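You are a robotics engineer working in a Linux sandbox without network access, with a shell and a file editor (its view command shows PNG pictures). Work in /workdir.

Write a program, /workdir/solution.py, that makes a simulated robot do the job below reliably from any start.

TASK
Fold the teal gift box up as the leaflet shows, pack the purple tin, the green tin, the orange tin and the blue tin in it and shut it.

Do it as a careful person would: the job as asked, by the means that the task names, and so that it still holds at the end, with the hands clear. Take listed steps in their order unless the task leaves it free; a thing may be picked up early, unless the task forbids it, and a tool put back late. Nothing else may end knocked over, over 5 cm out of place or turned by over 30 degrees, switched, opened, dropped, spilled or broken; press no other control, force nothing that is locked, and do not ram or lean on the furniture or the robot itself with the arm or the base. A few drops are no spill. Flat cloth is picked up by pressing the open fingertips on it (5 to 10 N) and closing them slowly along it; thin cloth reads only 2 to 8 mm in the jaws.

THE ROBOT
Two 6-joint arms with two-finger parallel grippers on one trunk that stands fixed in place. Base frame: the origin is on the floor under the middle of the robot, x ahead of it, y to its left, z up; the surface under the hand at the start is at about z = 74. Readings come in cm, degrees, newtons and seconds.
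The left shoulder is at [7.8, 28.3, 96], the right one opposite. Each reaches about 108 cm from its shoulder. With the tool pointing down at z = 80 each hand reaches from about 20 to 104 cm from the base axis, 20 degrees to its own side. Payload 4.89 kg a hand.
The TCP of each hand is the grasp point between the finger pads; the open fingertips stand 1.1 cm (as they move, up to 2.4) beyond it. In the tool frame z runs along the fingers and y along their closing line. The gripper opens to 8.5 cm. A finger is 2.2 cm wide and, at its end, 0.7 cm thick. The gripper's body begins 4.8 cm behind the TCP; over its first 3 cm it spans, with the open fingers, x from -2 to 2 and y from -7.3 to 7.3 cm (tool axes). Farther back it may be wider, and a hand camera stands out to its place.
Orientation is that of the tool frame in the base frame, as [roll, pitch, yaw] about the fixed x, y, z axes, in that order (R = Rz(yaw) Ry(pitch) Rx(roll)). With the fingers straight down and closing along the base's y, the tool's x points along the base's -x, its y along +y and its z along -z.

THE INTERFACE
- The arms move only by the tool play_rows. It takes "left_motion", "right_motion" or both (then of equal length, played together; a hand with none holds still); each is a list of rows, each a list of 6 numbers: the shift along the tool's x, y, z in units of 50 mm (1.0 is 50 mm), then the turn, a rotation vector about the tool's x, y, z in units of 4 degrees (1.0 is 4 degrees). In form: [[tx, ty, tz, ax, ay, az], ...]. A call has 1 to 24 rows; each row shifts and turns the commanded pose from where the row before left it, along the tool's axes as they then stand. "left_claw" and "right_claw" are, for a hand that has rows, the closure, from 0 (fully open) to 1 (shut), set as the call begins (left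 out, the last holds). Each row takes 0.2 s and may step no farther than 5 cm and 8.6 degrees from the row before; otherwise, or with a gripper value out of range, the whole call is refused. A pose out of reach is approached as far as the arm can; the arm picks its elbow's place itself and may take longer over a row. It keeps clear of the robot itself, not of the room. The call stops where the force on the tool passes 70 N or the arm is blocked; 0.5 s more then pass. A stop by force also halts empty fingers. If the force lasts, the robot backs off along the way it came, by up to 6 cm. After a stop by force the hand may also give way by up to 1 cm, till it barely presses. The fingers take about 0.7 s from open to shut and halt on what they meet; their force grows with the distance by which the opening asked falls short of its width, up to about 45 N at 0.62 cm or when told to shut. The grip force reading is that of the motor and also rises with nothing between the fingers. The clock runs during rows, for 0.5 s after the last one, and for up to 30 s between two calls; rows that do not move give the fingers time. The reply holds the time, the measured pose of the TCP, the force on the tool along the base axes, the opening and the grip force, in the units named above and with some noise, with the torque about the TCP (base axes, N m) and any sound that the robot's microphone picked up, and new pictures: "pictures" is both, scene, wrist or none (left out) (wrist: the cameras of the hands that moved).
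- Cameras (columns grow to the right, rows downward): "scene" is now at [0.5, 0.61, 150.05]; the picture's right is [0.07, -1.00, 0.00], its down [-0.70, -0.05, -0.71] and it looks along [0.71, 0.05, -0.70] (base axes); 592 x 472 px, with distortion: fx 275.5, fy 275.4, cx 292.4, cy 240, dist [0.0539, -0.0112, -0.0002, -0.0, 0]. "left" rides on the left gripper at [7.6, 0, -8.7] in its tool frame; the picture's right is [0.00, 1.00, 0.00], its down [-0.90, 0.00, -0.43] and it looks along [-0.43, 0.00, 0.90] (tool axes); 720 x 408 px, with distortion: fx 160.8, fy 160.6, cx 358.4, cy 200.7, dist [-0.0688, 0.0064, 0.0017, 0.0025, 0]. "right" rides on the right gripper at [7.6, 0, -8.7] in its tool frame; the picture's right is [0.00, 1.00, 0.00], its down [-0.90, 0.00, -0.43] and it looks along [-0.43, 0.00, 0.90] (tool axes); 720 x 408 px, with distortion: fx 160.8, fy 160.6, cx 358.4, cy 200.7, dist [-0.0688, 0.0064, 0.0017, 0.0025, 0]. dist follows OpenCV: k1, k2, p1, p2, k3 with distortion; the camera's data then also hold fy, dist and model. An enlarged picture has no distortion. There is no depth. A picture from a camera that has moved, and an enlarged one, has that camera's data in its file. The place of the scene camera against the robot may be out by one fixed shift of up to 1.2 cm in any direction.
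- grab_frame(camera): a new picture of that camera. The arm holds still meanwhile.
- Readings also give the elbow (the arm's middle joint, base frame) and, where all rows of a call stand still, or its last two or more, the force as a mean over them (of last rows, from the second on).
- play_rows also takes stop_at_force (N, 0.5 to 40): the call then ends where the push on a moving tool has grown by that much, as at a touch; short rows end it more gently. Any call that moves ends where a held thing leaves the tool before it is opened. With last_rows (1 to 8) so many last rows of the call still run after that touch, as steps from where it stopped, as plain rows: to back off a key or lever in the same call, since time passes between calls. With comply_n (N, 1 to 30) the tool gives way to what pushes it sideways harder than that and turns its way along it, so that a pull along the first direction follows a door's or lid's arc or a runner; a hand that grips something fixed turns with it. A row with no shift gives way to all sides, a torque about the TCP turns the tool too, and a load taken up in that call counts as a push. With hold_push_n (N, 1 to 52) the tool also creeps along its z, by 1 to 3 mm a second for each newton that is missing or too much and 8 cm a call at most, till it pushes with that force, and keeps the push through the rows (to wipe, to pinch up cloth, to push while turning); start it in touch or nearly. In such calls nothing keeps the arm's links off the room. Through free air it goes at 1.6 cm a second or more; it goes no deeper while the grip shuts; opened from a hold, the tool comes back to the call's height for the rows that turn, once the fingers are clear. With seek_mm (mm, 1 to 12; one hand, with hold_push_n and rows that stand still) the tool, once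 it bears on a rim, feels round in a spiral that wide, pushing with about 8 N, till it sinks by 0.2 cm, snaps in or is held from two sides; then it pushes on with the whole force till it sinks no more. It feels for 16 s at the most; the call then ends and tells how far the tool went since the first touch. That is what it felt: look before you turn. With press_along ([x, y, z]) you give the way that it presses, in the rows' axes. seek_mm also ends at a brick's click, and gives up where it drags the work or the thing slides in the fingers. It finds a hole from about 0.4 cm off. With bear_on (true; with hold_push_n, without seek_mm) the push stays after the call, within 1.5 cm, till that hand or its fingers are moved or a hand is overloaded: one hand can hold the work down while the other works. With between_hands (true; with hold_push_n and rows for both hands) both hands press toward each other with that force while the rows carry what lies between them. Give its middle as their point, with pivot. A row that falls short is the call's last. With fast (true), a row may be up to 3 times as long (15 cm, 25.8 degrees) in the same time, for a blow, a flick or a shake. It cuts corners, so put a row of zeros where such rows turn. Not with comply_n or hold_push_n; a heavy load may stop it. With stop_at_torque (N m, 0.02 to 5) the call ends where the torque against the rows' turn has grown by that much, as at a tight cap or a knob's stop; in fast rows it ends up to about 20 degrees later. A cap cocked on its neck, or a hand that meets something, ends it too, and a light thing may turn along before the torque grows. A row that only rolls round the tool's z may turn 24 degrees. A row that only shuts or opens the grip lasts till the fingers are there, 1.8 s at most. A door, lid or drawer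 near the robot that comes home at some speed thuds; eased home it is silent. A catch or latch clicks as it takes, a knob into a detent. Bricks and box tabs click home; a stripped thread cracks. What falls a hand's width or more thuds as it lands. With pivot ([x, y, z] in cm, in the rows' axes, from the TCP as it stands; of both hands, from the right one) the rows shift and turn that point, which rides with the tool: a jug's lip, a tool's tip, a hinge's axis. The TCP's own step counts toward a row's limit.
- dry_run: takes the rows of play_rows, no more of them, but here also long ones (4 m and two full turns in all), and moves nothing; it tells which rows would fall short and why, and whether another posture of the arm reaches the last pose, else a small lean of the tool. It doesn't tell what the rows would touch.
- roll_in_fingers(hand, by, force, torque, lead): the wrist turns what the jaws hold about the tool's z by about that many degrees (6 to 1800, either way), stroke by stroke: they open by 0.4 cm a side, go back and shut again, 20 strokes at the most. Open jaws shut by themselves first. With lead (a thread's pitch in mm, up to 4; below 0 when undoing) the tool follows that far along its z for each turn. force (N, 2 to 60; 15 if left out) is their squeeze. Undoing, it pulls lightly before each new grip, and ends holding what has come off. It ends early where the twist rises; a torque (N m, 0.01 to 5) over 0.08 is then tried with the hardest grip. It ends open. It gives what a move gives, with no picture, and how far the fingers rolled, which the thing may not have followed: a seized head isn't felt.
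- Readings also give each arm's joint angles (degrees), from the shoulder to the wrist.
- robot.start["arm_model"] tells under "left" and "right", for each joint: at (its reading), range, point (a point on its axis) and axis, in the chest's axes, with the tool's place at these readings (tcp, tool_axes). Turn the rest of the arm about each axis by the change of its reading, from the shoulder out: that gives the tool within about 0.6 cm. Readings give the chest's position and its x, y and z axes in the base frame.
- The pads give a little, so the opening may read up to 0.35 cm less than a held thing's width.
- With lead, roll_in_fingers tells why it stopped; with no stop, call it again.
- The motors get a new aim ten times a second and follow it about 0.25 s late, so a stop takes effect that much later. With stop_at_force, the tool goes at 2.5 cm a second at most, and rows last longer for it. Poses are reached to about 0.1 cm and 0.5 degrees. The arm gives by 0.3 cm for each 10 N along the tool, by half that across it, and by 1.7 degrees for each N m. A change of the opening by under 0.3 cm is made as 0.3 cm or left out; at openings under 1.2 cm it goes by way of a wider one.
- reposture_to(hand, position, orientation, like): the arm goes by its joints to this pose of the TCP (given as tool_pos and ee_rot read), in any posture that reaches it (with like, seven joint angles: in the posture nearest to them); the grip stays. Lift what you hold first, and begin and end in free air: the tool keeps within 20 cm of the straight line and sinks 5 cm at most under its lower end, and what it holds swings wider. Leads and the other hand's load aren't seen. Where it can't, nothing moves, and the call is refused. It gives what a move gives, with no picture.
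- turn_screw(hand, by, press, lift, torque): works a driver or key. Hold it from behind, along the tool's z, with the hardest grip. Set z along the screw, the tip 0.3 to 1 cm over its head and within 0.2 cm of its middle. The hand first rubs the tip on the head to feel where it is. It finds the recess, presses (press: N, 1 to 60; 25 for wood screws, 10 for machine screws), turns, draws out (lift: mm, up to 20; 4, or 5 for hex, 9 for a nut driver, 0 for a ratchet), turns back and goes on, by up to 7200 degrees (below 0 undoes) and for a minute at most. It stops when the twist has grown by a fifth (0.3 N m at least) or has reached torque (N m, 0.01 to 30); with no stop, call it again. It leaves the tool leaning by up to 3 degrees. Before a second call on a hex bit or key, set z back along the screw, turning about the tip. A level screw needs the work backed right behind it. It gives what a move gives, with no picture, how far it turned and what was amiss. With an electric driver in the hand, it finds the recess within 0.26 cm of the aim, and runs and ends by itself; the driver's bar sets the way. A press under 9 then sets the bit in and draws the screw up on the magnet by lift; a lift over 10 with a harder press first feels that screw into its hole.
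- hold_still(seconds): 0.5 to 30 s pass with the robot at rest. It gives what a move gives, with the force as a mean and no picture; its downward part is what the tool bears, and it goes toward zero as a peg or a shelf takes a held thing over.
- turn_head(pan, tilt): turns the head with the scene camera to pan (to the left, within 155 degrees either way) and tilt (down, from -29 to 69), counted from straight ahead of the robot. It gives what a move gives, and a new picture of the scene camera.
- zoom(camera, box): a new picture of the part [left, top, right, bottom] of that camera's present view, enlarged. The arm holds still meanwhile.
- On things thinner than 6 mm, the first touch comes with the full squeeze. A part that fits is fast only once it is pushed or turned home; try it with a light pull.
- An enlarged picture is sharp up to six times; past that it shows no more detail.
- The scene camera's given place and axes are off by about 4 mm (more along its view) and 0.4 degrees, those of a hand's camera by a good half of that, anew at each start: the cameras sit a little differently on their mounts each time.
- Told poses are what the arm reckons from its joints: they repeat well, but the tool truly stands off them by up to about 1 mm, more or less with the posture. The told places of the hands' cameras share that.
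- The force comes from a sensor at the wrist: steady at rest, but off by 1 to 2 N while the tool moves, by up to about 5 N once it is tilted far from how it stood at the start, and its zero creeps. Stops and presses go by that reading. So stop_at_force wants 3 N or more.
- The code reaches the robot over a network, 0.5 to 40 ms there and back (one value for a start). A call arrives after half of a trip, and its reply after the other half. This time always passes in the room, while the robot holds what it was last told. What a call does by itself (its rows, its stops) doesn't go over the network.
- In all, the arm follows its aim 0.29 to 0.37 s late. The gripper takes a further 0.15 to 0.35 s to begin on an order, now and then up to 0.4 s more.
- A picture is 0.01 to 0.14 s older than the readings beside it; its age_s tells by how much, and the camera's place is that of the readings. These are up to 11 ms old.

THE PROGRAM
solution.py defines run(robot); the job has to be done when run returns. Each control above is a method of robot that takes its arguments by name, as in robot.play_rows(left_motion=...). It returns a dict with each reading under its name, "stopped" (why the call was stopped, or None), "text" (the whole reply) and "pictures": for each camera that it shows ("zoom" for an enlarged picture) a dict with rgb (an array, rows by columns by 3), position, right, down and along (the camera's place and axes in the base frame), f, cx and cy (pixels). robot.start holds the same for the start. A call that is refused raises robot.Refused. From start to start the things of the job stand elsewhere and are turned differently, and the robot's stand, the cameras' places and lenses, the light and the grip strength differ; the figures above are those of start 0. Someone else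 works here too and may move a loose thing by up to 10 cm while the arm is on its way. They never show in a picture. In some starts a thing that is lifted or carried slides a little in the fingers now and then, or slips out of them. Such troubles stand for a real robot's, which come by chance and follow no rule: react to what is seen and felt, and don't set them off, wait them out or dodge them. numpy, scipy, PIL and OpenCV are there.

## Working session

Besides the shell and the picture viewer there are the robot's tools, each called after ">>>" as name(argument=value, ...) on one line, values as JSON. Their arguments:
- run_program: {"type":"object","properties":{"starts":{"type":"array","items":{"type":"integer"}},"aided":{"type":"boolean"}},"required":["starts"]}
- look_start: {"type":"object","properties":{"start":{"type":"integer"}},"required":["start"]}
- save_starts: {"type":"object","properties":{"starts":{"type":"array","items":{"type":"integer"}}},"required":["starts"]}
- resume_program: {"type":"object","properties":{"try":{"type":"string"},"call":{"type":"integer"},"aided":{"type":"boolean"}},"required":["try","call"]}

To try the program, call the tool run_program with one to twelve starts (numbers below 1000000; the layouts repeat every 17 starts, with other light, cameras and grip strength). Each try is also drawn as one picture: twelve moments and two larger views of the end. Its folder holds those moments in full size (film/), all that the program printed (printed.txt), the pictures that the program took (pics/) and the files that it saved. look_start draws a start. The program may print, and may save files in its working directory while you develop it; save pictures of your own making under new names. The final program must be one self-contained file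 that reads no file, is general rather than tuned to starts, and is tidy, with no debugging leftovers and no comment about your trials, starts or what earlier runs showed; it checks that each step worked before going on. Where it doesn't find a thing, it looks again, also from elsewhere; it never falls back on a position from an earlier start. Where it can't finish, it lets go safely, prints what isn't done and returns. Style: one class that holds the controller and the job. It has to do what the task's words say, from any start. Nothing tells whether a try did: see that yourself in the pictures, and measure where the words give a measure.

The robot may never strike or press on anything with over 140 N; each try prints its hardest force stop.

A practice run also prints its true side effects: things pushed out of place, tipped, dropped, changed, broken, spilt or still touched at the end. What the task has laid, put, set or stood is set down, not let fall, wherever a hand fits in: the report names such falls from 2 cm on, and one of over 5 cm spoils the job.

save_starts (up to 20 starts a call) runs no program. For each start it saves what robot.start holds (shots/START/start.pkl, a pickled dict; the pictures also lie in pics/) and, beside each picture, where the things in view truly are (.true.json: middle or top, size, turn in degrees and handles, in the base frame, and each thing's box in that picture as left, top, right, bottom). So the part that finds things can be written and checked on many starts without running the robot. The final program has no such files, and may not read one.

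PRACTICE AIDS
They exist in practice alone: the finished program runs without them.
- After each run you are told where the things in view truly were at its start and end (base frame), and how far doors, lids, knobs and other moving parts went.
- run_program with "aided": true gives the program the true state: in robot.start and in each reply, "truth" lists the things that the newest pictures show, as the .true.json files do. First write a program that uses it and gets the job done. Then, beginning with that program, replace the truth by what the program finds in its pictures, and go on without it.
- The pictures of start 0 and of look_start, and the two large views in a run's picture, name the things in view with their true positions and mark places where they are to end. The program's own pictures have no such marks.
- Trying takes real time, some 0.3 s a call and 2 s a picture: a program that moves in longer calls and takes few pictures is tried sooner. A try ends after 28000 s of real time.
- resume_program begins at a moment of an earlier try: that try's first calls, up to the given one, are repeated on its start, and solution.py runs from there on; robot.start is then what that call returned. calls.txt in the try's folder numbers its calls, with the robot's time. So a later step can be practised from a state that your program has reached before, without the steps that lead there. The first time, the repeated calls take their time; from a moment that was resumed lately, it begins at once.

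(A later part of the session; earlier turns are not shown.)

```bash
cd /workdir/dev; cat p3.py; cat dbg.py; cat r.py; cat seed.py; cat rfull.py; cat mk.sh; cat lg.sh; cat st.py
```

```text
    # ---------------------------------------------------------------- tins

    def close_up(self, camera, middle, half):
        """An enlarged picture of a square of the table."""
        corners = plane_grid(middle, half, self.table, half).reshape(-1, 3)
        if camera == 'scene':
            return self.zoom(camera, self.scene, corners, self.scene_fix)
        return self.zoom(camera, self.picture(self.robot.grab_frame(camera=camera)), corners)

    def in_tray(self, point):
        return (abs(self.to_box(point)[:2]) < 8.5).all()

    def room(self, point):
        """How far a point lies inside the tray's sides and front."""
        x, y, _ = self.to_box(point)
        return min(7.95 - abs(x), 7.85 + y)

    def look_in_tray(self):
        """Find the packed tins anew, and see that they are clear of the walls. Gives the places of any others."""
        grid = self.to_base((0, 0, 0)) + plane_grid((0, 0), 7.5, CARD + TIN_HEIGHT, 0.1) @ self.box_axes().T
        places = [top - TIN_HEIGHT * UP for top in find_tops(self.look(), grid)]
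        for colour in sorted(self.packed):
            places.sort(key=lambda place: np.linalg.norm(place - self.tins[colour]))
            if places and np.linalg.norm(places[0] - self.tins[colour]) < 2.5 and self.room(places[0]) > 3.25:
                self.tins[colour] = places.pop(0)
            else:
                self.packed.remove(colour)
        return places

    def look_for_tin(self, colour):
        """Find a tin roughly: where it last stood, else all over the table, at last with the hands' cameras."""
        def untried(place):
            return all(np.linalg.norm(place - other) > 6 for other in self.not_at[colour])

        inward, last = self.edge[0], self.tins.get(colour)
        along = np.cross(UP, inward)
        middle = self.to_base((0, 8, 0))
        middle += inward * (21 - self.depth(middle))
        looks = [('scene', last, 14)] if last is not None else []
        looks += [('scene', middle + along * side, 25) for side in (36, -36, 0)]
        looks += [('left' if side > 0 else 'right', middle + along * side, 21) for side in (12, -12, 35, -35)]
        best, best_score = (last, 0.3) if last is not None and untried(last) else (None, 0.15)
        for camera, spot, half in looks:
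            if best_score > 0.45 or camera != 'scene' and best is not None:
                break
            if camera != 'scene':
                self.travel(camera, (spot - 2 * inward + 22 * UP, tool_axes(leaning(-inward, 25), -inward)), 20)
            place, score = find_tin(self.close_up(camera, spot, half), colour, self.table, spot, half)
            if camera != 'scene':
                self.park(camera)
            if score > best_score and 0 < self.depth(place) < 55 and stretch(hand_for(place), place) < 112:
                if score > 0.45 or untried(place):
                    best, best_score = place, score
        if best is None:
            raise RuntimeError(f"the {colour} tin isn't seen")
        self.tins[colour] = best
        return best

    def examine_tin(self, hand, colour):
        """Look closely at a tin from two sides. Gives the way that its label faces, or None if it isn't there."""
        near = np.array([*self.tins[colour][:2], self.table])
        side = level(heading_of(SHOULDERS[hand] - near))
        axes = tool_axes(leaning(side, PACKING_LEAN), side)
        hover = near + side * max(5, stretch(hand, near) - EASY_REACH) + 16 * UP
        views = []
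        for by in (-7, 7):
            self.travel(hand, (self.drawn_in(hover + by * axes[:, 1]), axes), 16, opening=7)
            views.append(self.close_up(hand, near, 11))
        middle, face, score = fit_tin(views, colour, near)
        if score < 0.9:
            self.not_at[colour].append(near)
            return None
        above = middle[2] - self.table - CARD * self.in_tray(middle) - TIN_HEIGHT / 2
        if above < 0.6:
            sight = np.mean([view['position'] for view in views], axis=0) - middle
            middle, face = middle - sight * above / sight[2], UP * np.sign(face[2])
        self.tins[colour] = middle - UP * TIN_HEIGHT / 2
        return face

    def choose_grip(self, hand, colour, place, grips):
        """The lean and axes of the best of some grips (camera's side, lean, merit): in reach and clear of things."""
        rim = [TIN_RADIUS * level(heading) + TIN_HEIGHT * UP for heading in range(0, 360, 30)]
        things = np.concatenate([self.outline()] + [other + rim for key, other in self.tins.items() if key != colour])

        def rating(grip):
            side, lean, merit = grip
            axes = tool_axes(leaning(side, lean), side)
            gap = 2.5
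            for *part, radius in HAND_SHAPE:
                offsets = things - on_tin(place, axes) - axes @ part
                offsets[:, 2] = np.minimum(offsets[:, 2], 0)
                gap = min(gap, np.linalg.norm(offsets, axis=1).min() - radius)
            too_far = max(stretch(hand, place - HAND_LENGTH * axes[:, 2]) - EASY_REACH, 0)
            return merit + gap + 8 * min(gap - 0.2, 0) - 3 * too_far

        side, lean, _ = max(grips, key=rating)
        return lean, tool_axes(leaning(side, lean), side)

    def holds_tin(self, hand):
        return self.opening[hand] < 4.2 and -0.35 < self.now[f'{hand}_width'] - 2 * TIN_RADIUS < 0.12

    def grip_tin(self, hand, place, axes):
        """Grip a tin across its middle and raise it a little. False if it isn't caught."""
        pads = [place + axes @ (x * PAD_HALF_WIDTH, y * (3 + PAD_THICKNESS), 0) for x in (-1, 1) for y in (-1, 1)]
        if self.in_tray(place) and min(map(self.room, pads)) < 0:
            return False
        opening = 6 if self.in_tray(place) else 7
        grip = on_tin(place, axes)
        wide = grip - axes[:, 2] * (finger_reach(4.1) - finger_reach(opening))
        self.travel(hand, (wide + 5 * UP, axes), 16, opening=opening)
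        if not self.go(hand, (wide, axes), stop_at_force=12) and self.tip(hand)[2] > wide[2] + 0.8:
            return False
        self.go(hand, (grip, axes), opening=4.1, rest=4)
        self.carried[hand] = place
        if self.holds_tin(hand) and self.shift(hand, 1.5 * UP, carrying=True) and self.holds_tin(hand):
            return True
        self.shift(hand, 0, opening=opening, rest=3)
        return False

    def draw_from_walls(self, hand, place):
        """Drag a tin toward the middle of the tray under a fingertip, into view and clear of the walls."""
        spot = self.to_box(place)
        outward = turned(UP * self.random.normal(0, 10 * self.misses)) @ unit(spot * (1, 1, 0))
        limit = 6.5 if spot[2] < 1 else 9
        x, y, _ = np.clip(spot + 1.3 * outward, -limit, limit)
        self.travel(hand, self.finger((x, y, 7.5)), 9, opening=0)
        self.touch_down(hand, 6)
        self.shift(hand, self.box_axes() @ (-3.3 * outward - 0.2 * UP), step=0.4, stop_at_force=15)

    def pick_tin(self, colour):
        """Pick a tin up. Gives the hand and the lean that stands the tin most upright, or None if it fails."""
        hand = hand_for(self.tins[colour])
        face = self.examine_tin(hand, colour)
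        if face is not None:
            place = self.tins[colour]
            sides, tilt = sides_toward(hand, place), np.degrees(np.arccos(face[2]))
            if 0 < tilt < 180:
                side = level(heading_of(face))
                if side @ (SHOULDERS[hand] - place) < 0:
                    side, tilt = -side, -tilt
                sides = [(side, 0)]
            wanted = np.clip(PACKING_LEAN + tilt, -MOST_LEAN, MOST_LEAN)
            grips = [(side, lean, merit - abs(lean - wanted) / 8 + self.random.normal(0, 2 * max(self.misses - 1, 0)))
                     for side, merit in sides for lean in (-MOST_LEAN, -15, 0, PACKING_LEAN, MOST_LEAN)]
            lean, axes = self.choose_grip(hand, colour, place, grips)
            self.misses += 1
            if self.grip_tin(hand, place, axes):
                self.misses = 0
                return hand, np.clip(lean - tilt, -MOST_LEAN, MOST_LEAN)
        if self.in_tray(self.tins[colour]):
            self.draw_from_walls(hand, self.tins[colour])
        self.park(hand)
        return None

    def set_tin_down(self, hand, place, axes, leeway=3.0):
        """Lower a held tin until it stands, and let go. False if it is lost, or stands higher than it may."""
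        grip = on_tin(place, axes)
        if not (self.go(hand, (grip + (leeway + 1) * UP, axes), carrying=True, rest=1) and self.holds_tin(hand)):
            return False
        if not (self.touch_down(hand, leeway + 2, carrying=True) and self.holds_tin(hand)):
            return False
        if self.tip(hand)[2] > grip[2] + leeway:
            return False
        self.shift(hand, 0, opening=5.6, rest=4)
        self.shift(hand, 6 * UP, step=2)
        return True

    def in_the_way(self, point):
        """Whether a tin there would hinder sliding the blank to its working place, or folding it."""
        way = self.way_to_go()
        return (blank_clearance(self.pose + way, point) < 6.3
                or min(blank_clearance(self.pose + share * way, point) for share in np.arange(0.2, 1, 0.1)) < 3.5)

    def free_spots(self, hand, colour):
        """Places on the table, out of the way, where a hand can stand a tin; the best come first."""
        goal = self.pose + self.way_to_go()
        spots = [np.array([*goal[:2], self.table]) + self.edge[0] * x + level(goal[2]) * y
                 for x in range(-6, 15, 2) for y in range(-44, 58, 2)]
        spots = [spot for spot in spots if stretch(hand, spot) < EASY_REACH - 3
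                 and all(np.linalg.norm(spot - other) > 8.5 for key, other in self.tins.items() if key != colour)
                 and blank_clearance(self.pose, spot) > 6 and blank_clearance(goal, spot) > 7.5
                 and not self.in_the_way(spot)]
        middle = np.array([*goal[:2], self.table]) + 7 * level(goal[2])
        return sorted(spots, key=lambda spot: np.linalg.norm(spot - self.tins[colour])
                      + 2 * abs((spot - middle) @ level(goal[2])))

    def clear_height(self, *ends):
        """How high the fingertips must go for a held tin to pass over the box between two points."""
        outline = self.outline()
        gaps = np.linalg.norm((outline[:, None] - np.linspace(*ends, 30))[..., :2], axis=-1).min(axis=1)
        return max([4.5, *(outline[gaps < 9, 2] - self.table + 3)])

    def set_aside(self, colour, hand, lean):
        """Stand a held tin on a free spot."""
        spots = self.free_spots(hand, colour)
        while spots and self.holds_tin(hand):
            spot = spots[0]
            grips = [(side, lean, merit) for side, merit in sides_toward(hand, spot)]
            axes = self.choose_grip(hand, colour, spot, grips)[1]
            height = self.clear_height(self.tip(hand), spot)
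            if (self.travel(hand, (on_tin(spot, axes) + 4 * UP, axes), height, carrying=True)
                    and self.set_tin_down(hand, spot, axes)):
                self.tins[colour] = spot
                break
            spots = [other for other in spots if np.linalg.norm(other - spot) > 10]
        else:
            if self.holds_tin(hand):
                raise RuntimeError(f'there is no room for the {colour} tin')
        self.park(hand)

    def clear_the_way(self):
        """Set aside the tins that stand too near the blank's path or its working place. Gives their colours."""
        hindering = [colour for colour in TIN_HUES if self.in_the_way(self.look_for_tin(colour))]
        for colour in hindering:
            held = self.pick_tin(colour)
            if held:
                self.set_aside(colour, *held)
        return hindering

    # ---------------------------------------------------------------- sliding the blank

    def way_to_go(self):
        """From the box's pose to the one at which both hands reach all of it: along the table's edge."""
        inward, offset = self.edge
        y = -7.0 * self.mirror
        goal = [(offset + WORK_DEPTH - inward[1] * y) / inward[0], y, heading_of(self.mirror * np.cross(UP, inward))]
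        way = goal - self.pose
        return np.array([*way[:2], wrap(way[2])])

    def sliding_spot(self, places):
        """The first of some places along the blank where a finger has the table under it."""
        for y in places:
            x = np.clip(WORK_DEPTH - self.depth(self.to_base((0, y, 0))), -3, 4)
            if self.depth(self.to_base((x, y, 0))) > 2.5:
                break
        return x, y

    def slide_blank(self, way):
        """Slide the blank some of the way under two fingertips, which go further as they slip on it."""
        start, way = self.pose, way * (1.25, 1.25, 1.4)
        length = np.linalg.norm(way[:2]) + 0.42 * abs(way[2])
        shares = np.linspace(0, min(1, 12 / length), int(min(length, 12) / 0.7) + 2)
        flat = not any(self.folds.values())
        spots = {self.front_hand: self.sliding_spot((-11, -5) if flat else (-3,)),
                 self.lid_hand: self.sliding_spot((26, 21, 16) if flat else (21, 16))}

        def fingers(shares, z):
            paths = {hand: [] for hand in spots}
            for share in shares:
                self.pose = start + share * way
                for hand, spot in spots.items():
                    paths[hand].append(self.finger((*spot, z)))
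            return paths

        pressing = CARD - 6 / ARM_STIFFNESS
        self.move({hand: self.over(hand, path[0], 8) for hand, path in fingers([0], 6).items()}, opening=0)
        if self.move(fingers([0], 1.2), stop_at_force=12):
            self.move(fingers([0], pressing), step=0.6, rest=1)
            with suppress(RuntimeError):
                self.move(fingers(shares[1:], pressing))
        self.park(*HANDS)
        self.look(astray=True)

    def bring_to_work(self, slack):
        """Bring the box within some slack of its working place, with no tin in the way."""
        for _ in range(15):
            way = self.way_to_go()
            if abs(self.depth(self.to_base((0, 23, 0))) - self.depth(self.pose) - 0.45) < 2.1 * slack:
                way[2] = 0
            there = not way[2] and abs(self.depth(self.pose) - WORK_DEPTH) < slack and np.linalg.norm(way) < 5 * slack
            if there and self.holding_down:
                return
            self.park(*HANDS)
            if self.clear_the_way():
                self.look()
            elif there:
                return
            else:
                self.slide_blank(way)
        raise RuntimeError("the blank doesn't slide to its working place")


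import pickle, time, traceback, sys
np.set_printoptions(precision=2, floatmode='fixed', suppress=True, linewidth=250)
SHORT={'near side':'nS','far side':'fS','near front ear':'nFe','far front ear':'fFe','front wall':'FW','wall top':'WT','inner wall':'IW','near back ear':'nBe','far back ear':'fBe','near wing':'nW','far wing':'fW','flap':'fl','back wall':'BW','lid':'lid'}
LOG=open('log.txt','w')
def say(*a): print(*a,file=LOG,flush=True)
class Spy:
    def __init__(s,robot):
        s.r=robot; s.truth={}; s.fresh=set(); s.calls=0; s.start=robot.start; s.Refused=robot.Refused; s.take(robot.start)
    def take(s,r):
        s.fresh=set()
        for t in r.get('truth',[]) or []:
            k=t['name'].replace('teal gift box ',''); s.truth[k]=t; s.fresh.add(k)
        return r
    def __getattr__(s,k):
        def call(**a):
            s.calls+=1; r=s.take(getattr(s.r,k)(**a))
            if r.get('stopped') and 'as much as' not in r['stopped']: say('   STOP',s.calls,r['stopped'][11:62])
            if 'heard' in r['text']: say('   ',re.findall('heard.*',r['text']))
            if 'out of reach' in r['text']: say('   ',re.findall('.*out of reach.*',r['text']))
            return r
        return call
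class Dbg(GiftBoxJob):
    verbose=()
    def __init__(s,robot):
        super().__init__(Spy(robot)); s.looks=[]
    def tf(s):
        T=s.robot.truth; out={}
        for k in SHORT:
            n=k.replace('near','left' if s.mirror>0 else 'right').replace('far','right' if s.mirror>0 else 'left').replace(' wing',' lid wing').replace('flap','lid flap')
            if n in T: out[k]=T[n]['now']
        return out
    def tp(s):
        t=s.robot.truth.get('teal gift box'); return None if t is None else np.array([*t['centre'][:2],t['yaw']+90])
    last={}
    def ta(s,every=False):
        T=s.tf(); out=' '.join(f"{SHORT[k]}{v:.0f}" for k,v in T.items() if (abs(v)>1.5 if every else abs(v-s.last.get(k,0))>1.5))
        Dbg.last={k:(v if abs(v-s.last.get(k,0))>1.5 else s.last.get(k,0)) for k,v in T.items()}; return out
    def log(s,*a): say(f"[{s.robot.calls} {s.now['clock']:.0f}s]",*a)
    def save(s):
        st={k:v for k,v in s.__dict__.items() if k not in('robot','now','looks','verbose')}; st['scene']={**st['scene'],'rgb':np.zeros((472,592,0),np.uint8)}
        pickle.dump(st,open(f'state{s.robot.calls}.pkl','wb'))
    def look(s,*u,**kw):
        before=(s.pose.copy(),dict(s.folds)); v=super().look(*u,**kw); T=s.tf(); tp=s.tp()
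        s.looks.append(dict(view=v,before=before,unsure=u,pose=s.pose,folds=dict(s.folds),tf=T,tp=tp,table=s.table,mirror=s.mirror,call=s.robot.calls))
        s.save()
        s.log('look',s.pose if tp is None else f"{s.pose} err{wrap(s.pose-tp)}",f"s{edge_support(v,s.placed()):.2f}",' '.join(f"{SHORT[k]}{s.folds[k]:.0f}"+(f"/{T[k]:.0f}" if k in T else '') for k in SHORT if k in u or k in (kw.get('guesses') or [{}])[0] or abs(s.folds[k]-T.get(k,s.folds[k]))>9))
        return v
    def move(s,paths,**k):
        r=super().move(paths,**k)
        f=sys._getframe(1); names=[]
        while f: names.append(f.f_code.co_name); f=f.f_back
        hit=[n for n in names if n in s.verbose]
        if hit and k.get('rest'):
            for h in paths: s.log(h[0],'tip',s.to_box(s.tip(h)),'F',s.force(h),f"w{s.now[h+'_width']:.2f}",s.ta())
        return r
    def step(s,name,*a,**k):
        r=getattr(s,name)(*a,**k); s.save(); s.log('<<',name); return r
    def attempt(s,step):
        r=super().attempt(step); s.save(); s.log('<<',step.__name__,r); return r
    def let_go(s):
        e=sys.exc_info(); s.log('TROUBLE',[f'{t.name}:{t.lineno}' for t in traceback.extract_tb(e[2])][1:],repr(e[1])[:150]); super().let_go()
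    def end(s):
        pickle.dump(s.looks,open('looks.pkl','wb')); s.log('end',s.ta(True)); print(s.ta(True))
def guarded(robot,f,state=None):
    b=Dbg(robot)
    if state: b.__dict__.update(state); b.robot.calls=CALL0
    try: f(b)
    except Exception: print('FAILED',[f'{t.name}:{t.lineno}' for t in traceback.extract_tb(sys.exc_info()[2])][2:],repr(sys.exc_info()[1]))
    b.end()
def _pick(s,c):
    r=GiftBoxJob.pick_tin(s,c); s.log('pick',c,s.tins[c][:2],r,r and s.now[r[0]+'_width']); return r
Dbg.pick_tin=_pick
def _crack(s,*a,**k):
    r=GiftBoxJob.crack(s,*a,**k); s.log('crack','FAIL' if r is None else f"felt {(r-a[1])@a[2]:.2f}",'F',s.force(a[0])); return r
Dbg.crack=_crack
def _wait(s,t):
    GiftBoxJob.wait(s,t); h=[h for h in HANDS if h not in s.holding_down][0]
    if s.verbose: s.log('held',t,'F',s.force(h),s.ta())
Dbg.wait=_wait
STEPS=['survey','fold_tray','fold_back_ears','crease_lid','fold_back_wall','pack_tins','shut_lid']

def _tin(s,c):
    old=s.tins.get(c); r=GiftBoxJob.look_for_tin(s,c); t=s.robot.truth.get(c+' tin')
    if old is None or np.linalg.norm(r-old)>1.2 or (t and np.linalg.norm(r[:2]-t['centre'][:2])>.8): s.log('tin',c,r[:2],'true',t and t['centre'])
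    return r
Dbg.look_for_tin=_tin
def _slide(s,w):
    s.log('slide',w); GiftBoxJob.slide_blank(s,w)
Dbg.slide_blank=_slide

_ft=find_tin; SC=[]
def find_tin(v,c,*a):
    r=_ft(v,c,*a); SC.append((c[0]+('h' if v['position'][2]<130 else 's'),round(r[1],2))); return r
_end=Dbg.end
def _e(s): s.log('scores',' '.join(f'{a}{b}' for a,b in SC if b>.2)); _end(s)
Dbg.end=_e

def _ex(s,h,c):
    f=GiftBoxJob.examine_tin(s,h,c); t=s.robot.truth.get(c+' tin')
    s.log('examine',c,None if f is None else (s.to_box(s.tins[c]),f),'err',t and s.tins[c]+1.1*UP-t['centre']); return f
Dbg.examine_tin=_ex
def _cg(s,h,c,p,g):
    r=GiftBoxJob.choose_grip(s,h,c,p,g)
    if r[0]!=15: s.log('grip',p,round(heading_of(r[1][:,0])),r[0])
    return r
Dbg.choose_grip=_cg
def _dw(s,h,p):
    GiftBoxJob.draw_from_walls(s,h,p); s.log('drawn',s.to_box(p),'tip',s.to_box(s.tip(h)),'F',s.force(h))
Dbg.draw_from_walls=_dw
def run(robot):
    def f(b):
        b.pose[:2]+=OFF*level(b.pose[2])[:2]
        b.verbose=('raise_front','roll_inner_wall','press_tabs_home') if VERB else ()
        pl=b.play
        def play(**a): return pl(**a,pictures='scene' if b.to_box(b.tip(b.front_hand))[1]>-13 else 'none')
        b.play=play
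        def wait(t):
            b.log('pressed',b.to_box(b.tip(b.front_hand)),b.force(b.front_hand),b.ta(True))
            for i in range(3):
                GiftBoxJob.wait(b,t/3); b.robot.grab_frame(camera='scene'); b.log('wait',b.to_box(b.tip(b.front_hand)),b.force(b.front_hand),b.ta())
        b.wait=wait
        b.raise_front(); b.log('raised',b.ta(True)); b.pose[:2]-=BACK*level(b.pose[2])[:2]; b.verbose=('roll_inner_wall',); r=b.roll_inner_wall(); b.log('rolled',r,b.ta(True))
    guarded(robot,f,STATE)
OFF=0.55; BACK=.55; VERB=0
def run(robot):
    def f(b):
        b.verbose=('crack',)
        b.run()
    guarded(robot,f)
#!/bin/bash
cd /workdir/dev; cat "$@" > /workdir/solution.py; python3 -m py_compile /workdir/solution.py
#!/bin/bash
grep -v "left the tool" /workdir/runs/$1/log.txt | sed -E 's/err\[[^]]*\]//; s/  +/ /g; s/\[ /[/g' | cut -c1-${2:-120}
import sys,pickle,base64,zlib,glob,numpy as np
st=pickle.load(open(f'/workdir/runs/{sys.argv[1]}/state{sys.argv[2]}.pkl','rb'))
st['scene']={k:v for k,v in st['scene'].items() if k!='truth'}
st['scene']['rgb']=np.zeros((472,592,3),np.uint8)
open('/workdir/dev/state.py','w').write(f"import base64,zlib\nSTATE=pickle.loads(zlib.decompress(base64.b64decode({base64.b64encode(zlib.compress(pickle.dumps(st)))!r})))\nCALL0={sys.argv[2]}\n")
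```

```bash
cd /workdir/dev; cat p1.py; diff old/v3/p4.py p4.py
```

```text
"""Fold a mailer-style gift box from its flat blank, pack four tins in it and shut it.

Lengths are in cm, angles in degrees, forces in N. The box frame has its origin on the table
under the middle of the box's floor, y toward the lid, x across and away from the robot, z up.
"""
import re
from contextlib import suppress

import cv2
import numpy as np
from scipy.optimize import least_squares
from scipy.spatial.transform import Rotation

HANDS = ('left', 'right')
X, Y, UP = np.eye(3)
FULL_OPENING, PAD_HALF_WIDTH, PAD_THICKNESS = 8.53, 1.1, 0.7
ARM_STIFFNESS, EASY_REACH = 21.0, 88.0
ARM_LENGTH, WRIST_OFFSET, WRIST_LENGTH, HAND_LENGTH = 81.7, 13.3, 10.0, 26.6
SHOULDERS = {'left': np.array([6.0, 42.0, 96.0]), 'right': np.array([6.0, -42.0, 96.0])}
# Balls (x, y, z from the fingertips in tool axes, radius) that hold a hand opened for a tin.
HAND_SHAPE = [(0, side * y, z, radius) for side in (-1, 1)
              for y, z, radius in ((3.6, -0.5, 1.2), (3.8, -2.5, 1.2), (4.2, -4.5, 1.4), (5.3, -8, 2.2))]
HAND_SHAPE += [(0, 0, -14, 5), (7.6, 0, -11.5, 3.5)]

CARD, WALL_HEIGHT = 0.27, 4.62
WORK_DEPTH = 14.7
TIN_RADIUS, TIN_HEIGHT, LABEL_RADIUS = 2.3, 2.2, 1.75
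PACKING_LEAN, MOST_LEAN = 15, 40
TIN_HUES = {'purple': 280, 'green': 115, 'orange': 27, 'blue': 218}
SLOTS = [(x, y) for x in (-3.2, 3.2) for y in (-3.0, 3.4)]
NEAR, FAR = -1, 1
SIDE_NAMES = {NEAR: 'near', FAR: 'far'}


def blank_panels():
    """name -> (parent, point on the hinge, way out from the hinge, outline) in the flat blank."""
    def across(y0, half0, y1, half1):
        return [(-half0, y0), (half0, y0), (half1, y1), (-half1, y1)]

    panels = {
        'floor': (None, (0, 0), (0, 1), across(-8.65, 8.1, 8.65, 8.1)),
        'front wall': ('floor', (0, -8.65), (0, -1), across(-8.65, 8.3, -13.0, 8.3)),
        'wall top': ('front wall', (0, -13.0), (0, -1), across(-13.0, 7.9, -13.6, 7.9)),
        'inner wall': ('wall top', (0, -13.6), (0, -1), across(-13.6, 7.9, -17.8, 7.6)),
        'back wall': ('floor', (0, 8.65), (0, 1), across(8.65, 8.2, 13.0, 8.2)),
        'lid': ('back wall', (0, 13.0), (0, 1), across(13.0, 7.75, 29.25, 7.75)),
        'flap': ('lid', (0, 29.25), (0, 1), across(29.25, 7.2, 32.65, 6.1)),
    }
    outlines = {
        'side': [(8.1, -8.4), (12.45, -8.4), (12.45, 8.4), (8.1, 8.4)],
        'front ear': [(8.45, -8.4), (8.45, -13.9), (11.3, -13.9), (12.3, -11.95), (12.3, -8.4)],
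        'back ear': [(8.45, 8.4), (12.3, 8.4), (12.3, 11.35), (11.2, 13.3), (8.45, 13.3)],
        'wing': [(7.75, 13.45), (9.2, 14.2), (10.3, 15.55), (11.2, 17.35), (11.2, 27.1), (7.75, 28.5)],
    }
    for s, word in SIDE_NAMES.items():
        for part, parent, hinge, out in (('side', 'floor', (8.1 * s, 0), (s, 0)),
                                         ('front ear', f'{word} side', (0, -8.4), (0, -1)),
                                         ('back ear', f'{word} side', (0, 8.4), (0, 1)),
                                         ('wing', 'lid', (7.75 * s, 0), (s, 0))):
            panels[f'{word} {part}'] = (parent, hinge, out, [(s * x, y) for x, y in outlines[part]])
    return panels


def outline_samples(name, spacing=0.5):
    """Points along a panel's outline, their outward normals, and whether each lies on a cut edge."""
    corners = np.array(PANELS[name][3], float)
    hinges = [p[1:3] for key, p in PANELS.items() if p[0] and name in (key, p[0])]
    points, normals, cut = [], [], []
    for a, b in zip(corners, np.roll(corners, -1, axis=0)):
        length = np.linalg.norm(b - a)
        normal = np.array([b[1] - a[1], a[0] - b[0]]) / length
        normal *= np.sign(normal @ (a - corners.mean(axis=0)))
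        creased = any(abs((a - at) @ out) + abs((b - at) @ out) < 0.01 for at, out in hinges)
        count = max(1, int(length / spacing))
        for share in (np.arange(count) + 0.5) / count:
            points.append([*(a + share * (b - a)), 0])
            normals.append([*normal, 0])
            cut.append(not creased)
    return np.array(points), np.array(normals), np.array(cut)


PANELS = blank_panels()
SAMPLES = {name: outline_samples(name) for name in PANELS}


def sin(degrees):
    return np.sin(np.radians(degrees))


def cos(degrees):
    return np.cos(np.radians(degrees))


def unit(vectors):
    return np.asarray(vectors, float) / np.linalg.norm(vectors, axis=-1, keepdims=True)


def level(heading):
    """The level direction that many degrees left of straight ahead."""
    return np.array([cos(heading), sin(heading), 0.0])


def heading_of(vector):
    return float(np.degrees(np.arctan2(vector[1], vector[0])))


def wrap(degrees):
    return (degrees + 180) % 360 - 180


def turned(vector):
    """The matrix of a rotation vector in degrees."""
    return cv2.Rodrigues(np.radians(np.asarray(vector, float)))[0]


def tool_axes(along, camera_side):
    """The tool's axes for fingers that point `along`, with the hand camera toward `camera_side`."""
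    z = unit(along)
    x = unit(camera_side - z * (z @ camera_side))
    return np.column_stack([x, np.cross(z, x), z])


def leaning(toward, degrees):
    """The way that the fingers point when the wrist leans from upright toward a level direction."""
    return -UP * cos(degrees) - np.asarray(toward) * sin(degrees)


def in_steps(start, goals, step, turn):
    """Fill in a list of {hand: pose} so that no step is longer, or turns more, than given."""
    filled = []
    for goal in goals:
        spins = {hand: Rotation.from_matrix(axes @ start[hand][1].T).as_rotvec(degrees=True)
                 for hand, (_, axes) in goal.items()}
        count = max(max(np.linalg.norm(position - start[hand][0]) / step, np.linalg.norm(spins[hand]) / turn)
                    for hand, (position, _) in goal.items())
        count = max(1, int(np.ceil(count - 1e-6)))
        for share in np.arange(1, count + 1) / count:
            filled.append({hand: (start[hand][0] + share * (position - start[hand][0]),
                                  turned(share * spins[hand]) @ start[hand][1])
                           for hand, (position, _) in goal.items()})
        start = goal
    return filled


def as_rows(poses):
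    """The rows of play_rows that lead from each pose of the TCP to the next."""
    return [[*(axes.T @ (next_position - position) / 5).tolist(),
             *(Rotation.from_matrix(axes.T @ next_axes).as_rotvec(degrees=True) / 4).tolist()]
            for (position, axes), (next_position, next_axes) in zip(poses, poses[1:])]


def stretch(hand, point):
    """The level distance from a hand's shoulder to a point."""
    return np.linalg.norm((point - SHOULDERS[hand])[:2])


def within_reach(hand, tip, axes):
    """A pose of the fingertips, with the wrist leaned toward the shoulder if the arm is else too short for it."""
    for _ in range(15):
        wrist = tip - HAND_LENGTH * axes[:, 2] - SHOULDERS[hand]
        away = level(heading_of(wrist))
        ahead, up = WRIST_LENGTH * unit([axes[:, 2] @ away, axes[2, 2]])
        out = np.sqrt(max((wrist @ away) ** 2 - WRIST_OFFSET ** 2, 0))
        if np.hypot(out + up, wrist[2] - ahead) < ARM_LENGTH - 0.4:
            break
        axes = turned(np.cross(away, UP)) @ axes
    return tip, axes


def hand_for(point):
    return 'left' if point[1] > 0 else 'right'


def sides_toward(hand, point):
    """The sides on which the camera of a hand at a point can stand, and the merit of each."""
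    return [(level(heading_of(SHOULDERS[hand] - point) + turn), -abs(turn) / 100) for turn in range(-90, 91, 15)]


def finger_reach(opening):
    """How far the fingertips stand beyond the TCP."""
    return float(np.interp(opening, [0, 2.12, 4.23, 6.44, 8.53], [2.36, 2.38, 2.19, 1.77, 1.1]))


def place_panels(pose, folds, table, mirror):
    """name -> (matrix, offset) that take a panel's points in the flat blank to the base frame."""
    lid_way = level(pose[2])
    axes = np.column_stack([mirror * np.cross(lid_way, UP), lid_way, UP])
    placed = {'floor': (axes, np.array([pose[0], pose[1], table + CARD / 2]))}
    for name, (parent, hinge, out, _) in PANELS.items():
        if parent:
            matrix, offset = placed[parent]
            fold = turned(np.array([out[1], -out[0], 0]) * folds[name])
            hinge = np.array([*hinge, 0])
            placed[name] = (matrix @ fold, offset + matrix @ (hinge - fold @ hinge))
    return placed


def blank_clearance(pose, point):
    """How far a point lies outside the flat blank."""
    flat = np.array([(point[:2] - pose[:2]) @ level(pose[2] + way)[:2] for way in (-90, 0)] + [0])
    return min(((flat - points) * normals).sum(axis=1).max() for points, normals, _ in SAMPLES.values())


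def slope(out, angle):
    """For a panel raised by an angle: the way from its hinge to its edge, and the way that its back faces."""
    return out * cos(angle) + UP * sin(angle), out * sin(angle) - UP * cos(angle)


def beside(hinge, out, angle, length, overlap=1.2):
    """Where shut, upright fingertips stand to hold a panel at an angle with their narrow side."""
    along, behind = slope(out, angle)
    touch = along * length - UP * overlap if angle <= 90 else along * (length - overlap)
    return hinge + touch + behind * CARD / 2 + out * PAD_HALF_WIDTH


def on_tin(place, axes):
    """Where the fingertips stand to grip a tin at a place."""
    return place + 1.3 * UP + 0.7 * axes[:, 2]


def remounted(view, fix):
    """A picture whose camera is shifted by fix[:3] and turned by fix[3:], along its own axes."""
    return {**view, 'position': view['position'] + fix[:3] @ view['axes'], 'axes': turned(fix[3:]) @ view['axes']}


def project(view, points):
    """The pixels at which a picture shows points of the base frame."""
    seen = (np.asarray(points, float) - view['position']) @ view['axes'].T
    depth = np.maximum(seen[..., 2], 0.2 * np.linalg.norm(seen, axis=-1))
    x, y = seen[..., 0] / depth, seen[..., 1] / depth
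    k1, k2, p1, p2, k3 = view.get('dist', (0, 0, 0, 0, 0))
    r2 = x * x + y * y
    gain = 1 + r2 * (k1 + r2 * (k2 + r2 * k3))
    u = x * gain + 2 * p1 * x * y + p2 * (r2 + 2 * x * x)
    v = y * gain + 2 * p2 * x * y + p1 * (r2 + 2 * y * y)
    return np.stack([view['cx'] + view['f'] * u, view['cy'] + view.get('fy', view['f']) * v], axis=-1)


def sample(image, pixels):
    pixels = pixels.astype(np.float32)
    return cv2.remap(image, pixels[..., 0], pixels[..., 1], cv2.INTER_LINEAR, borderValue=0)


def plane_grid(middle, half, height, cell):
    """Base-frame points of a level grid; rows go along x and columns along y."""
    steps = np.arange(-half, half + cell / 2, cell)
    x, y = np.meshgrid(middle[0] + steps, middle[1] + steps, indexing='ij')
    return np.stack([x, y, np.full_like(x, height)], axis=-1)


def teal_and_light(rgb):
    """How far green exceeds red (made up for where it is overexposed), and the brightness."""
    red, green = rgb[..., 0].astype(np.float32), rgb[..., 1].astype(np.float32)
    green = np.where((green > 249) & (red < 228), np.maximum(green, 1.55 * red), green)
    return green - red, green + red + 20


def teal_mask(rgb):
    teal, light = teal_and_light(rgb)
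    return (teal > 0.13 * light) & (rgb[..., 2] > 0.7 * rgb[..., 1]) & (rgb[..., 2] < 1.2 * rgb[..., 1])


def covered(placed, eye, points, but, ahead_only):
    """Which sight lines from the eye to the points meet a panel (ahead of the point, if so asked)."""
    hit = np.zeros(len(points), bool)
    for name, (matrix, offset) in placed.items():
        start, rays = (eye - offset) @ matrix, (points - eye) @ matrix
        share = -start[2] / np.where(abs(rays[:, 2]) < 1e-9, 1e-9, rays[:, 2])
        edge, normals, _ = SAMPLES[name]
        beyond = ((start + share[:, None] * rays) @ normals.T - (edge * normals).sum(axis=1)).max(axis=1)
        inside = (beyond < 0.08) & (but != name)
        hit |= inside & (share < 1) if ahead_only else inside
    return hit


def expected_edges(view, placed):
    """The outline points at which a picture should pass from teal to something else."""
    eye = view['position']
    names, flat, rims, insides, outsides, tan = [], [], [], [], [], []
    for name, (matrix, offset) in placed.items():
        points, normals, cut = SAMPLES[name]
        facing = (eye - offset) @ matrix[:, 2]
        face = points + [0, 0, np.sign(facing) * CARD / 2]
        rim, outward = face @ matrix.T + offset, normals @ matrix.T
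        to_eye = (eye - rim) / np.linalg.norm(eye - rim, axis=1)[:, None]
        slant = abs(to_eye @ matrix[:, 2])
        keep = slant > 0.2
        names += [name] * keep.sum()
        flat.append(face[keep])
        rims.append(rim[keep])
        insides.append((rim - 0.4 * outward)[keep])
        outsides.append((rim + 0.45 * outward)[keep])
        tan.append((cut & ((outward * to_eye).sum(axis=1) > 0.45) & (outward[:, 2] > 0.3))[keep])
    names = np.array(names)
    flat, rims, insides, outsides, tan = map(np.concatenate, (flat, rims, insides, outsides, tan))
    keep = ~covered(placed, eye, insides, names, True) & ~covered(placed, eye, outsides, names, True)
    keep &= tan | ~covered(placed, eye, outsides, names, False)
    pixels = project(view, rims)
    keep &= (pixels > 4).all(axis=1) & (pixels < np.array(view['rgb'].shape[1::-1]) - 5).all(axis=1)
    names, flat, rims, outsides, pixels, tan = (part[keep] for part in (names, flat, rims, outsides, pixels, tan))
    faces = np.array([placed[name][0][:, 2] for name in names]).reshape(-1, 3)
    along = project(view, rims + np.cross(faces, outsides - rims)) - pixels
    normals = along[:, ::-1] * [1, -1] / np.linalg.norm(along, axis=1)[:, None]
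    room = ((project(view, outsides) - pixels) * normals).sum(axis=1)
    return {'names': names, 'flat': flat, 'rims': rims, 'tan': tan, 'pixels': pixels,
            'normals': normals * np.sign(room)[:, None], 'size': np.linalg.norm(rims - eye, axis=1) / view['f']}


def find_edges(view, edges, reach):
    """For each expected edge, how many pixels out the teal really ends (NaN: not within reach)."""
    if not len(edges['names']):
        return np.zeros(0)
    limit = np.maximum(reach / edges['size'], 1.5)[:, None]
    steps = np.arange(-int(limit.max()) - 4, int(limit.max()) + 5)
    strips = sample(view['rgb'], edges['pixels'][:, None] + edges['normals'][:, None] * steps[:, None])
    teal, light = teal_and_light(strips)
    fall = teal[:, 1:-3] - teal[:, 3:-1]
    steps = steps[2:-2]
    purity = teal / light
    ends = (purity[:, :-4] > 0.13) & (np.minimum(purity[:, 3:-1], purity[:, 4:]) < 0.6 * purity[:, :-4])
    score = ends * fall / light[:, :-4]
    peak = (fall >= np.roll(fall, 1, axis=1)) & (fall > np.roll(fall, -1, axis=1)) & (abs(steps) <= limit)
    best = (score * peak * (1 - 0.5 * abs(steps) / limit)).argmax(axis=1).clip(1, len(steps) - 2)
    rows = np.arange(len(best))
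    before, at, after = (fall[rows, best + k] for k in (-1, 0, 1))
    shift = np.clip(0.5 * (after - before) / np.maximum(2 * at - before - after, 1e-6), -0.5, 0.5)
    return np.where((score * peak)[rows, best] > 0.06, steps[best] + shift, np.nan)


def fit_edges(scenes, spread, reaches=(1.0, 0.6, 0.35, 0.35)):
    """The change of some unknowns that best lays the box's outline on the pictures.

    scenes(change) gives a list of (picture, placed panels); spread is the likely size of each change.
    """
    spread = np.asarray(spread, float)
    change = np.zeros(len(spread))
    for reach in reaches:
        matches = []
        for view, placed in scenes(change):
            edges = expected_edges(view, placed)
            out = find_edges(view, edges, reach)
            edges['pixels'] = edges['pixels'] + edges['normals'] * out[:, None]
            matches.append({key: value[np.isfinite(out)] for key, value in edges.items()})

        def misfit(trial):
            errors = [trial / spread * 0.15]
            for (view, placed), match in zip(scenes(trial), matches):
                points = np.zeros_like(match['flat'])
                for name, (matrix, offset) in placed.items():
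                    own = match['names'] == name
                    points[own] = match['flat'][own] @ matrix.T + offset
                off = ((project(view, points) - match['pixels']) * match['normals']).sum(axis=1)
                errors.append(off * match['size'])
            return np.concatenate(errors)

        change = least_squares(misfit, change, loss='cauchy', f_scale=reach / 3, x_scale=spread,
                               max_nfev=8).x
    return change


def count_edges(view, placed, reach=0.22):
    """How many of the expected edges a picture shows, and how many it lacks though no arm can hide them."""
    edges = expected_edges(view, placed)
    if not len(edges['names']):
        return 0, 0
    out = find_edges(view, edges, reach)
    beyond = edges['pixels'] + edges['normals'] * (np.nan_to_num(out) + 0.4 / edges['size'])[:, None]
    found = np.isfinite(out) & (edges['tan'] | ~teal_mask(sample(view['rgb'], beyond[None])[0]))
    rays = edges['rims'] - view['position']
    rays /= np.linalg.norm(rays, axis=1)[:, None]
    lacking = ~found
    for middle, radius in view.get('arms', ()):
        lacking &= np.linalg.norm(np.cross(rays, middle - view['position']), axis=1) > radius
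    return found.sum(), lacking.sum()


def edge_support(view, placed):
    found, lacking = count_edges(view, placed)
    return found / (found + lacking + 25)


def match_silhouette(view, folds, table, mirror, middle, half, headings):
    """The rough pose [x, y, heading] at which the box best covers the teal in a picture."""
    cell, size = 0.5, 42
    grid = plane_grid(middle, half + size, table + CARD, cell)
    teal = sample(teal_mask(view['rgb']).astype(np.float32), project(view, grid))
    eye, span = view['position'], int(2 * size / cell) + 1
    best = (-np.inf, None)
    for heading in headings:
        shape = np.zeros((span, span), np.uint8)
        for name, (matrix, offset) in place_panels([*middle[:2], heading], folds, table, mirror).items():
            corners = np.pad(np.array(PANELS[name][3]), ((0, 0), (0, 1))) @ matrix.T + offset
            shadow = eye + (corners - eye) * ((table + CARD - eye[2]) / (corners[:, 2] - eye[2]))[:, None]
            cells = (shadow[:, :2] - middle[:2] + size) / cell
            cv2.fillPoly(shape, [np.round(cells[:, ::-1] * 16).astype(np.int32)], 1, shift=4)
        template = 3.0 * shape - 2.0 * cv2.dilate(shape, np.ones((9, 9), np.uint8))
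        scores = cv2.matchTemplate(teal, template.astype(np.float32), cv2.TM_CCORR) / shape.sum()
        row, column = np.unravel_index(scores.argmax(), scores.shape)
        if scores.max() > best[0]:
            best = (scores.max(), [middle[0] - half + row * cell, middle[1] - half + column * cell, heading])
    return np.array(best[1]), best[0]


def find_table_edge(view, middle, table):
    """The table's front edge near a point on it: (level direction onto the table, offset along it)."""
    light = np.log(view['rgb'].astype(np.float32).mean(axis=2) + 10)
    teal = cv2.dilate(teal_mask(view['rgb']).astype(np.float32), np.ones((3, 3)))
    backs, runs = np.arange(7, 36, 0.2), np.arange(-44, 44.1, 1.0)

    def contrast(heading):
        points = (np.array([*middle[:2], table]) - backs[:, None, None] * level(heading)
                  + runs[None, :, None] * level(heading + 90))
        pixels = project(view, points)
        seen, hidden = sample(light, pixels), sample(teal, pixels) > 0
        steps = np.clip(seen[:-8] - seen[8:], -0.3, 0.8) * ~(hidden[:-8] | hidden[8:])
        scores = steps.mean(axis=1)
        top = max(0, scores.argmax() - 4)
        weights = np.maximum(scores[top:top + 9] - 0.7 * scores.max(), 0) + 1e-9
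        return scores.max(), heading, np.average(backs[4:-4][top:top + 9], weights=weights)

    rough = max(contrast(heading) for heading in np.arange(-66, 67, 1.5))[1]
    score, heading, back = max(contrast(rough + more) for more in np.arange(-1.5, 1.6, 0.25))
    if score < 0.1:
        return None
    return level(heading), level(heading)[:2] @ middle[:2] - back


def colour_mask(rgb, colour):
    hue, saturation, value = np.moveaxis(cv2.cvtColor(rgb.astype(np.float32) / 255, cv2.COLOR_RGB2HSV), -1, 0)
    width, least = {'orange': (15, 0.58), 'blue': (20, 0.38)}.get(colour, (32, 0.27))
    return ((abs(wrap(hue - TIN_HUES[colour])) < width) & (saturation > least) & (value > 0.08)).astype(np.float32)


def find_tin(view, colour, ground, middle, half):
    """Where a tin stands at height `ground`, within `half` of a point: (place, how well it matches)."""
    top, eye, cell = ground + TIN_HEIGHT, view['position'], 0.125
    mask = colour_mask(view['rgb'], colour)
    grid = plane_grid(middle, half, top, 0.4)
    amount = cv2.blur(sample(mask, project(view, grid)), (11, 11))
    best = (None, 0.0)
    for _ in range(4):
        if amount.max() < 0.06:
            break
        spot = grid[np.unravel_index(amount.argmax(), amount.shape)]
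        amount[np.linalg.norm(grid - spot, axis=-1) < 4.5] = 0
        pixels = project(view, plane_grid(spot, 11, top, cell))
        coloured, grey = sample(mask, pixels), sample(view['rgb'], pixels).min(axis=2).astype(np.float32)
        around = np.median(grey)
        white = np.clip((grey - around) / max(grey.max() - around, 20), 0, 1)
        offsets = plane_grid((0, 0), 6, 0, cell)[..., :2]
        foot = (eye - spot)[:2] * TIN_HEIGHT / (eye[2] - ground)
        from_top = np.linalg.norm(offsets, axis=-1)
        from_body = np.min([np.linalg.norm(offsets - foot * s, axis=-1) for s in np.linspace(0, 1, 7)], axis=0)
        label, body = from_top < 1.5, (from_body < TIN_RADIUS) & (from_top > 1.9)
        outside = (from_body > TIN_RADIUS + 0.1) & (from_body < TIN_RADIUS + 1.0)

        def mean(image, part):
            return cv2.matchTemplate(image, (part / part.sum()).astype(np.float32), cv2.TM_CCORR)

        scores = (mean(np.maximum(coloured, white * 0.5), body) + 0.5 * mean(white - coloured, label)
                  - mean(coloured + 0.5 * white, outside)) / 1.5
        scores *= np.minimum(1, mean(coloured, body) / 0.25)
        if scores.max() > best[1]:
            row, column = np.unravel_index(scores.argmax(), scores.shape)
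            best = (np.array([spot[0] - 5 + row * cell, spot[1] - 5 + column * cell, ground]), float(scores.max()))
    return best


def match_tins(view, image, middles, faces, margin):
    """How well tins, given by their middles and the ways that their labels face, match a picture."""
    sight = unit(middles - view['position'])
    facing = -(sight * faces).sum(axis=1, keepdims=True)
    wide = unit(np.cross(faces, sight))
    tall, deep = np.cross(sight, wide), np.cross(wide, faces) * np.sign(facing)
    end = faces * TIN_HEIGHT / 2
    rims = [(wide * side * TIN_RADIUS + end * up, wide * side) for side in (-1, 1) for up in (-0.55, 0, 0.55)]
    labels = []
    for angle in np.arange(9, 360, 18):
        radial = wide * cos(angle) + deep * sin(angle)
        out = unit(wide * cos(angle) * abs(facing) + tall * sin(angle))
        rims.append((radial * TIN_RADIUS + end * np.sign(sin(angle)), out))
        labels.append((radial * LABEL_RADIUS + end * np.sign(facing), radial))
    points, ways = np.array(rims + labels).transpose(1, 2, 0, 3)
    inside, outside = (sample(image, project(view, middles[:, None] + points + ways * by)) for by in (-margin, margin))
    contrast = np.minimum(np.linalg.norm((inside - outside)[..., :3], axis=-1) / 0.5, 1)
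    rim = (contrast + 0.5 * inside[..., 3] - 2 * outside[..., 3])[:, :len(rims)].mean(axis=1)
    label = np.where(facing > 0, 0.5 * contrast - inside[..., 3], inside[..., 3] - 0.5)[:, len(rims):].mean(axis=1)
    return rim + 0.5 * label * abs(facing[:, 0]) ** 0.5


def fit_tin(views, colour, near):
    """A tin near a point of the table, however it lies: its middle, its label's way, and how well it matches."""
    images = [np.dstack([np.log(view['rgb'] + np.float32(25)), colour_mask(view['rgb'], colour)]) for view in views]
    grid = np.concatenate([plane_grid(near, 11, near[2] + up, 0.5) for up in np.arange(1, 12, 0.5)])
    amount = 1
    for view, image in zip(views, images):
        blur = 1.2 * view['f'] / np.linalg.norm(near - view['position'])
        amount = amount * sample(cv2.GaussianBlur(image[..., 3], (0, 0), blur), project(view, grid))
    random, count = np.random.default_rng(0), 8000
    middles, faces = grid[np.unravel_index(amount.argmax(), amount.shape)][None], np.zeros((1, 3))
    for spread, margin in ((1.1, 0.5), (0.4, 0.4), (0.25, 0.3), (0.15, 0.25), (0.08, 0.2), (0.04, 0.15)):
        parents = np.arange(count) % len(middles)
        middles = middles[parents] + random.normal(0, spread, (count, 3))
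        faces = unit(faces[parents] + random.normal(0, 0.6 * spread, (count, 3)))
        lowest = middles[:, 2] - TIN_HEIGHT / 2 * abs(faces[:, 2]) - TIN_RADIUS * np.linalg.norm(faces[:, :2], axis=1)
        scores = np.mean([match_tins(*seen, middles, faces, margin) for seen in zip(views, images)], axis=0)
        scores -= 0.5 * np.maximum(near[2] - 0.5 - lowest, 0)
        best = np.argsort(-scores)[:count // 50]
        middles, faces = middles[best], faces[best]
    return middles[0], faces[0], scores.max()


def find_tops(view, grid):
    """The points of a grid over the teal tray at which the tops of tins lie."""
    rgb = sample(view['rgb'], project(view, grid))
    light = rgb.max(axis=2)
    tops = (~teal_mask(rgb) & (light > 0.9 * np.median(light))).astype(np.float32)
    amount = cv2.GaussianBlur(tops, (0, 0), 1.1 / np.linalg.norm(grid[0, 1] - grid[0, 0]))
    places = []
    while amount.max() > 0.5:
        places.append(grid[np.unravel_index(amount.argmax(), amount.shape)])
        amount[np.linalg.norm(grid - places[-1], axis=-1) < 4] = 0
    return places
66a67,68
>         felt = np.linalg.norm(self.force(hand) - free) > 2
>         self.folds[name] = top * (0.57 if seconds else 0.5) if felt else 15.0
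71d72
<         self.folds[name] = top * (0.57 if seconds else 0.5)
118,120c119,124
<         self.go(hand, *[self.finger((0, y, z), -UP, -Y) for y, z in ((-7.9, 5.6), (-8.2, 4.5), (-8.2, 2.9))],
<                 step=0.3, rest=2)
<         self.wait(3)
---
>         self.go(hand, *[self.finger((0, y, z), -UP, -Y) for y, z in ((-7.9, 5.6), (-8.4, 4.5))], step=0.3)
>         for y, z in ((-8.55, 2.9), (-7.6, 2.7), (-6.8, 2.5)):
>             self.go(hand, self.finger((0, y, z), -UP, -Y), step=0.3, rest=2)
>             self.wait(3)
>             if self.tip(hand)[2] < self.table + WALL_HEIGHT + 0.05:
>                 break
135,137c139,142
<         for opening, lean, y, z in ((5.8, 45, -9.2, 3.5), (4.2, 45, -9.1, 3.5), (4.2, 20, -9.1, 3.5), (4.2, 0, -9.0, 3.2),
<                                     (4.0, 0, -8.9, 1.5), (4.0, 0, -8.9, 0.45), (3.1, 0, -8.9, 0.45),
<                                     (2.3, 0, -8.9, 0.45), (1.6, 0, -8.9, 0.5), (0.3, 0, -8.5, 0.6)):
---
>         steps = ((5.8, 45, -9.2, 3.5), (4.2, 45, -9.1, 3.5), (4.2, 20, -9.1, 3.5), (4.2, 0, -9.0, 3.2),
>                  (3.8, 0, -8.95, 2.5), (3.4, 0, -8.9, 2.0), (3.0, 0, -8.9, 1.5), (3.0, 0, -8.9, 0.45),
>                  (2.3, 0, -8.9, 0.45), (1.6, 0, -8.9, 0.5), (0.3, 0, -8.5, 0.6))
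>         for opening, lean, y, z in steps:
260,261c265,266
<             colour = next((colour for colour in TIN_HUES if colour not in self.packed), None)
<             if colour is None:
---
>             left = [colour for colour in TIN_HUES if colour not in self.packed]
>             if not left:
263a269
>                 colour = min(left, key=lambda colour: len(self.not_at[colour]))
265a272
>                 colour = left[0]
269c276
<                 (self.pack_tin if held[1] == PACKING_LEAN else self.set_aside)(colour, *held)
---
>                 (self.pack_tin if held[1] == PACKING_LEAN and not strays else self.set_aside)(colour, *held)
```

```bash
cd /workdir/dev; ls ../runs | tail -20; ./lg.sh 084_start33 140 | tail -30
```

```text
070_start30
071_start27
072_start27
073_start27
074_start27
075_start27
076_start19
076_start21
076_start28
076_start29
076_start31
076_start33
077_start33
078_start33
079_start33
080_start33
081_start33
082_start33
083_start33
084_start33
[172 312s] crack felt 0.50 F [-1.56 -8.89 5.83]
[178 328s] pressed [0.03 -8.51 5.02] [-11.45 7.87 45.80] nS81 fS80 nFe92 fFe86 FW76 WT23 IW83 nBe-10
[180 330s] wait [0.04 -8.58 5.00] [-10.92 5.85 44.80] FW74 WT26
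[182 331s] wait [0.04 -8.69 4.93] [-10.28 3.33 43.58] fS82 WT30 IW80
[184 333s] wait [0.05 -8.74 4.90] [-9.73 1.70 42.58] nFe90 FW72 WT34 IW77
[185 335s] pressed [0.06 -7.99 4.51] [-6.60 -6.54 39.19] nS92 fS92 nFe98 fFe97 FW76 WT77 IW42 nBe-10
[187 336s] wait [0.07 -7.95 4.51] [-6.50 -4.41 38.85] 
[189 338s] wait [0.07 -7.94 4.50] [-6.36 -3.87 38.85] 
[191 339s] wait [0.08 -7.90 4.51] [-6.14 -3.37 38.75] IW40
[192 341s] raised nS86 fS82 nFe92 fFe92 FW49 WT44 IW46 nBe-10
[193 346s] l tip [-0.09 -14.15 8.51] F [-0.64 0.78 0.10] w7.49 
[194 349s] l tip [0.01 -6.78 6.01] F [-0.20 -2.19 -0.90] w7.52 FW78
[195 351s] l tip [0.00 -7.21 5.48] F [-0.76 -1.16 -1.18] w5.87 FW81
[196 352s] l tip [0.02 -7.69 4.94] F [-2.07 -1.54 -0.44] w4.21 FW83
[197 355s] l tip [0.00 -7.20 4.13] F [-0.80 -1.15 0.17] w4.21 WT49 IW49
[198 357s] l tip [0.04 -6.94 3.19] F [0.26 -0.88 2.18] w4.21 fS85 FW87 WT57 IW62
[199 358s] l tip [0.03 -7.08 2.51] F [-0.33 0.27 2.74] w3.82 WT61 IW68
[200 360s] l tip [0.02 -7.28 2.00] F [-0.46 0.44 2.77] w3.46 nFe91 fFe91 WT66 IW72
[201 362s] l tip [0.02 -7.45 1.53] F [0.61 1.01 3.31] w2.95 fS87 FW89 WT70 IW77
[202 364s] l tip [-0.00 -7.42 0.47] F [0.43 -0.80 3.07] w3.02 WT73
[203 365s] l tip [-0.02 -7.77 0.29] F [-0.30 2.19 -0.06] w2.45 WT71 IW88
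[204 367s] l tip [0.02 -8.13 0.34] F [-0.21 3.56 0.14] w1.55 IW100
[205 368s] l tip [0.01 -8.44 0.39] F [-0.32 0.66 -0.60] w0.94 nS88 IW110
[206 370s] l tip [0.04 -8.43 0.61] F [-0.22 1.48 0.49] w4.57 FW87 WT64 IW88
[207 371s] rolled True nS86 fS82 nFe88 fFe88 FW50 WT42 IW58 nBe-10
[207 371s] scores 
[207 371s] end nS86 fS82 nFe88 fFe88 FW50 WT42 IW58 nBe-10
```

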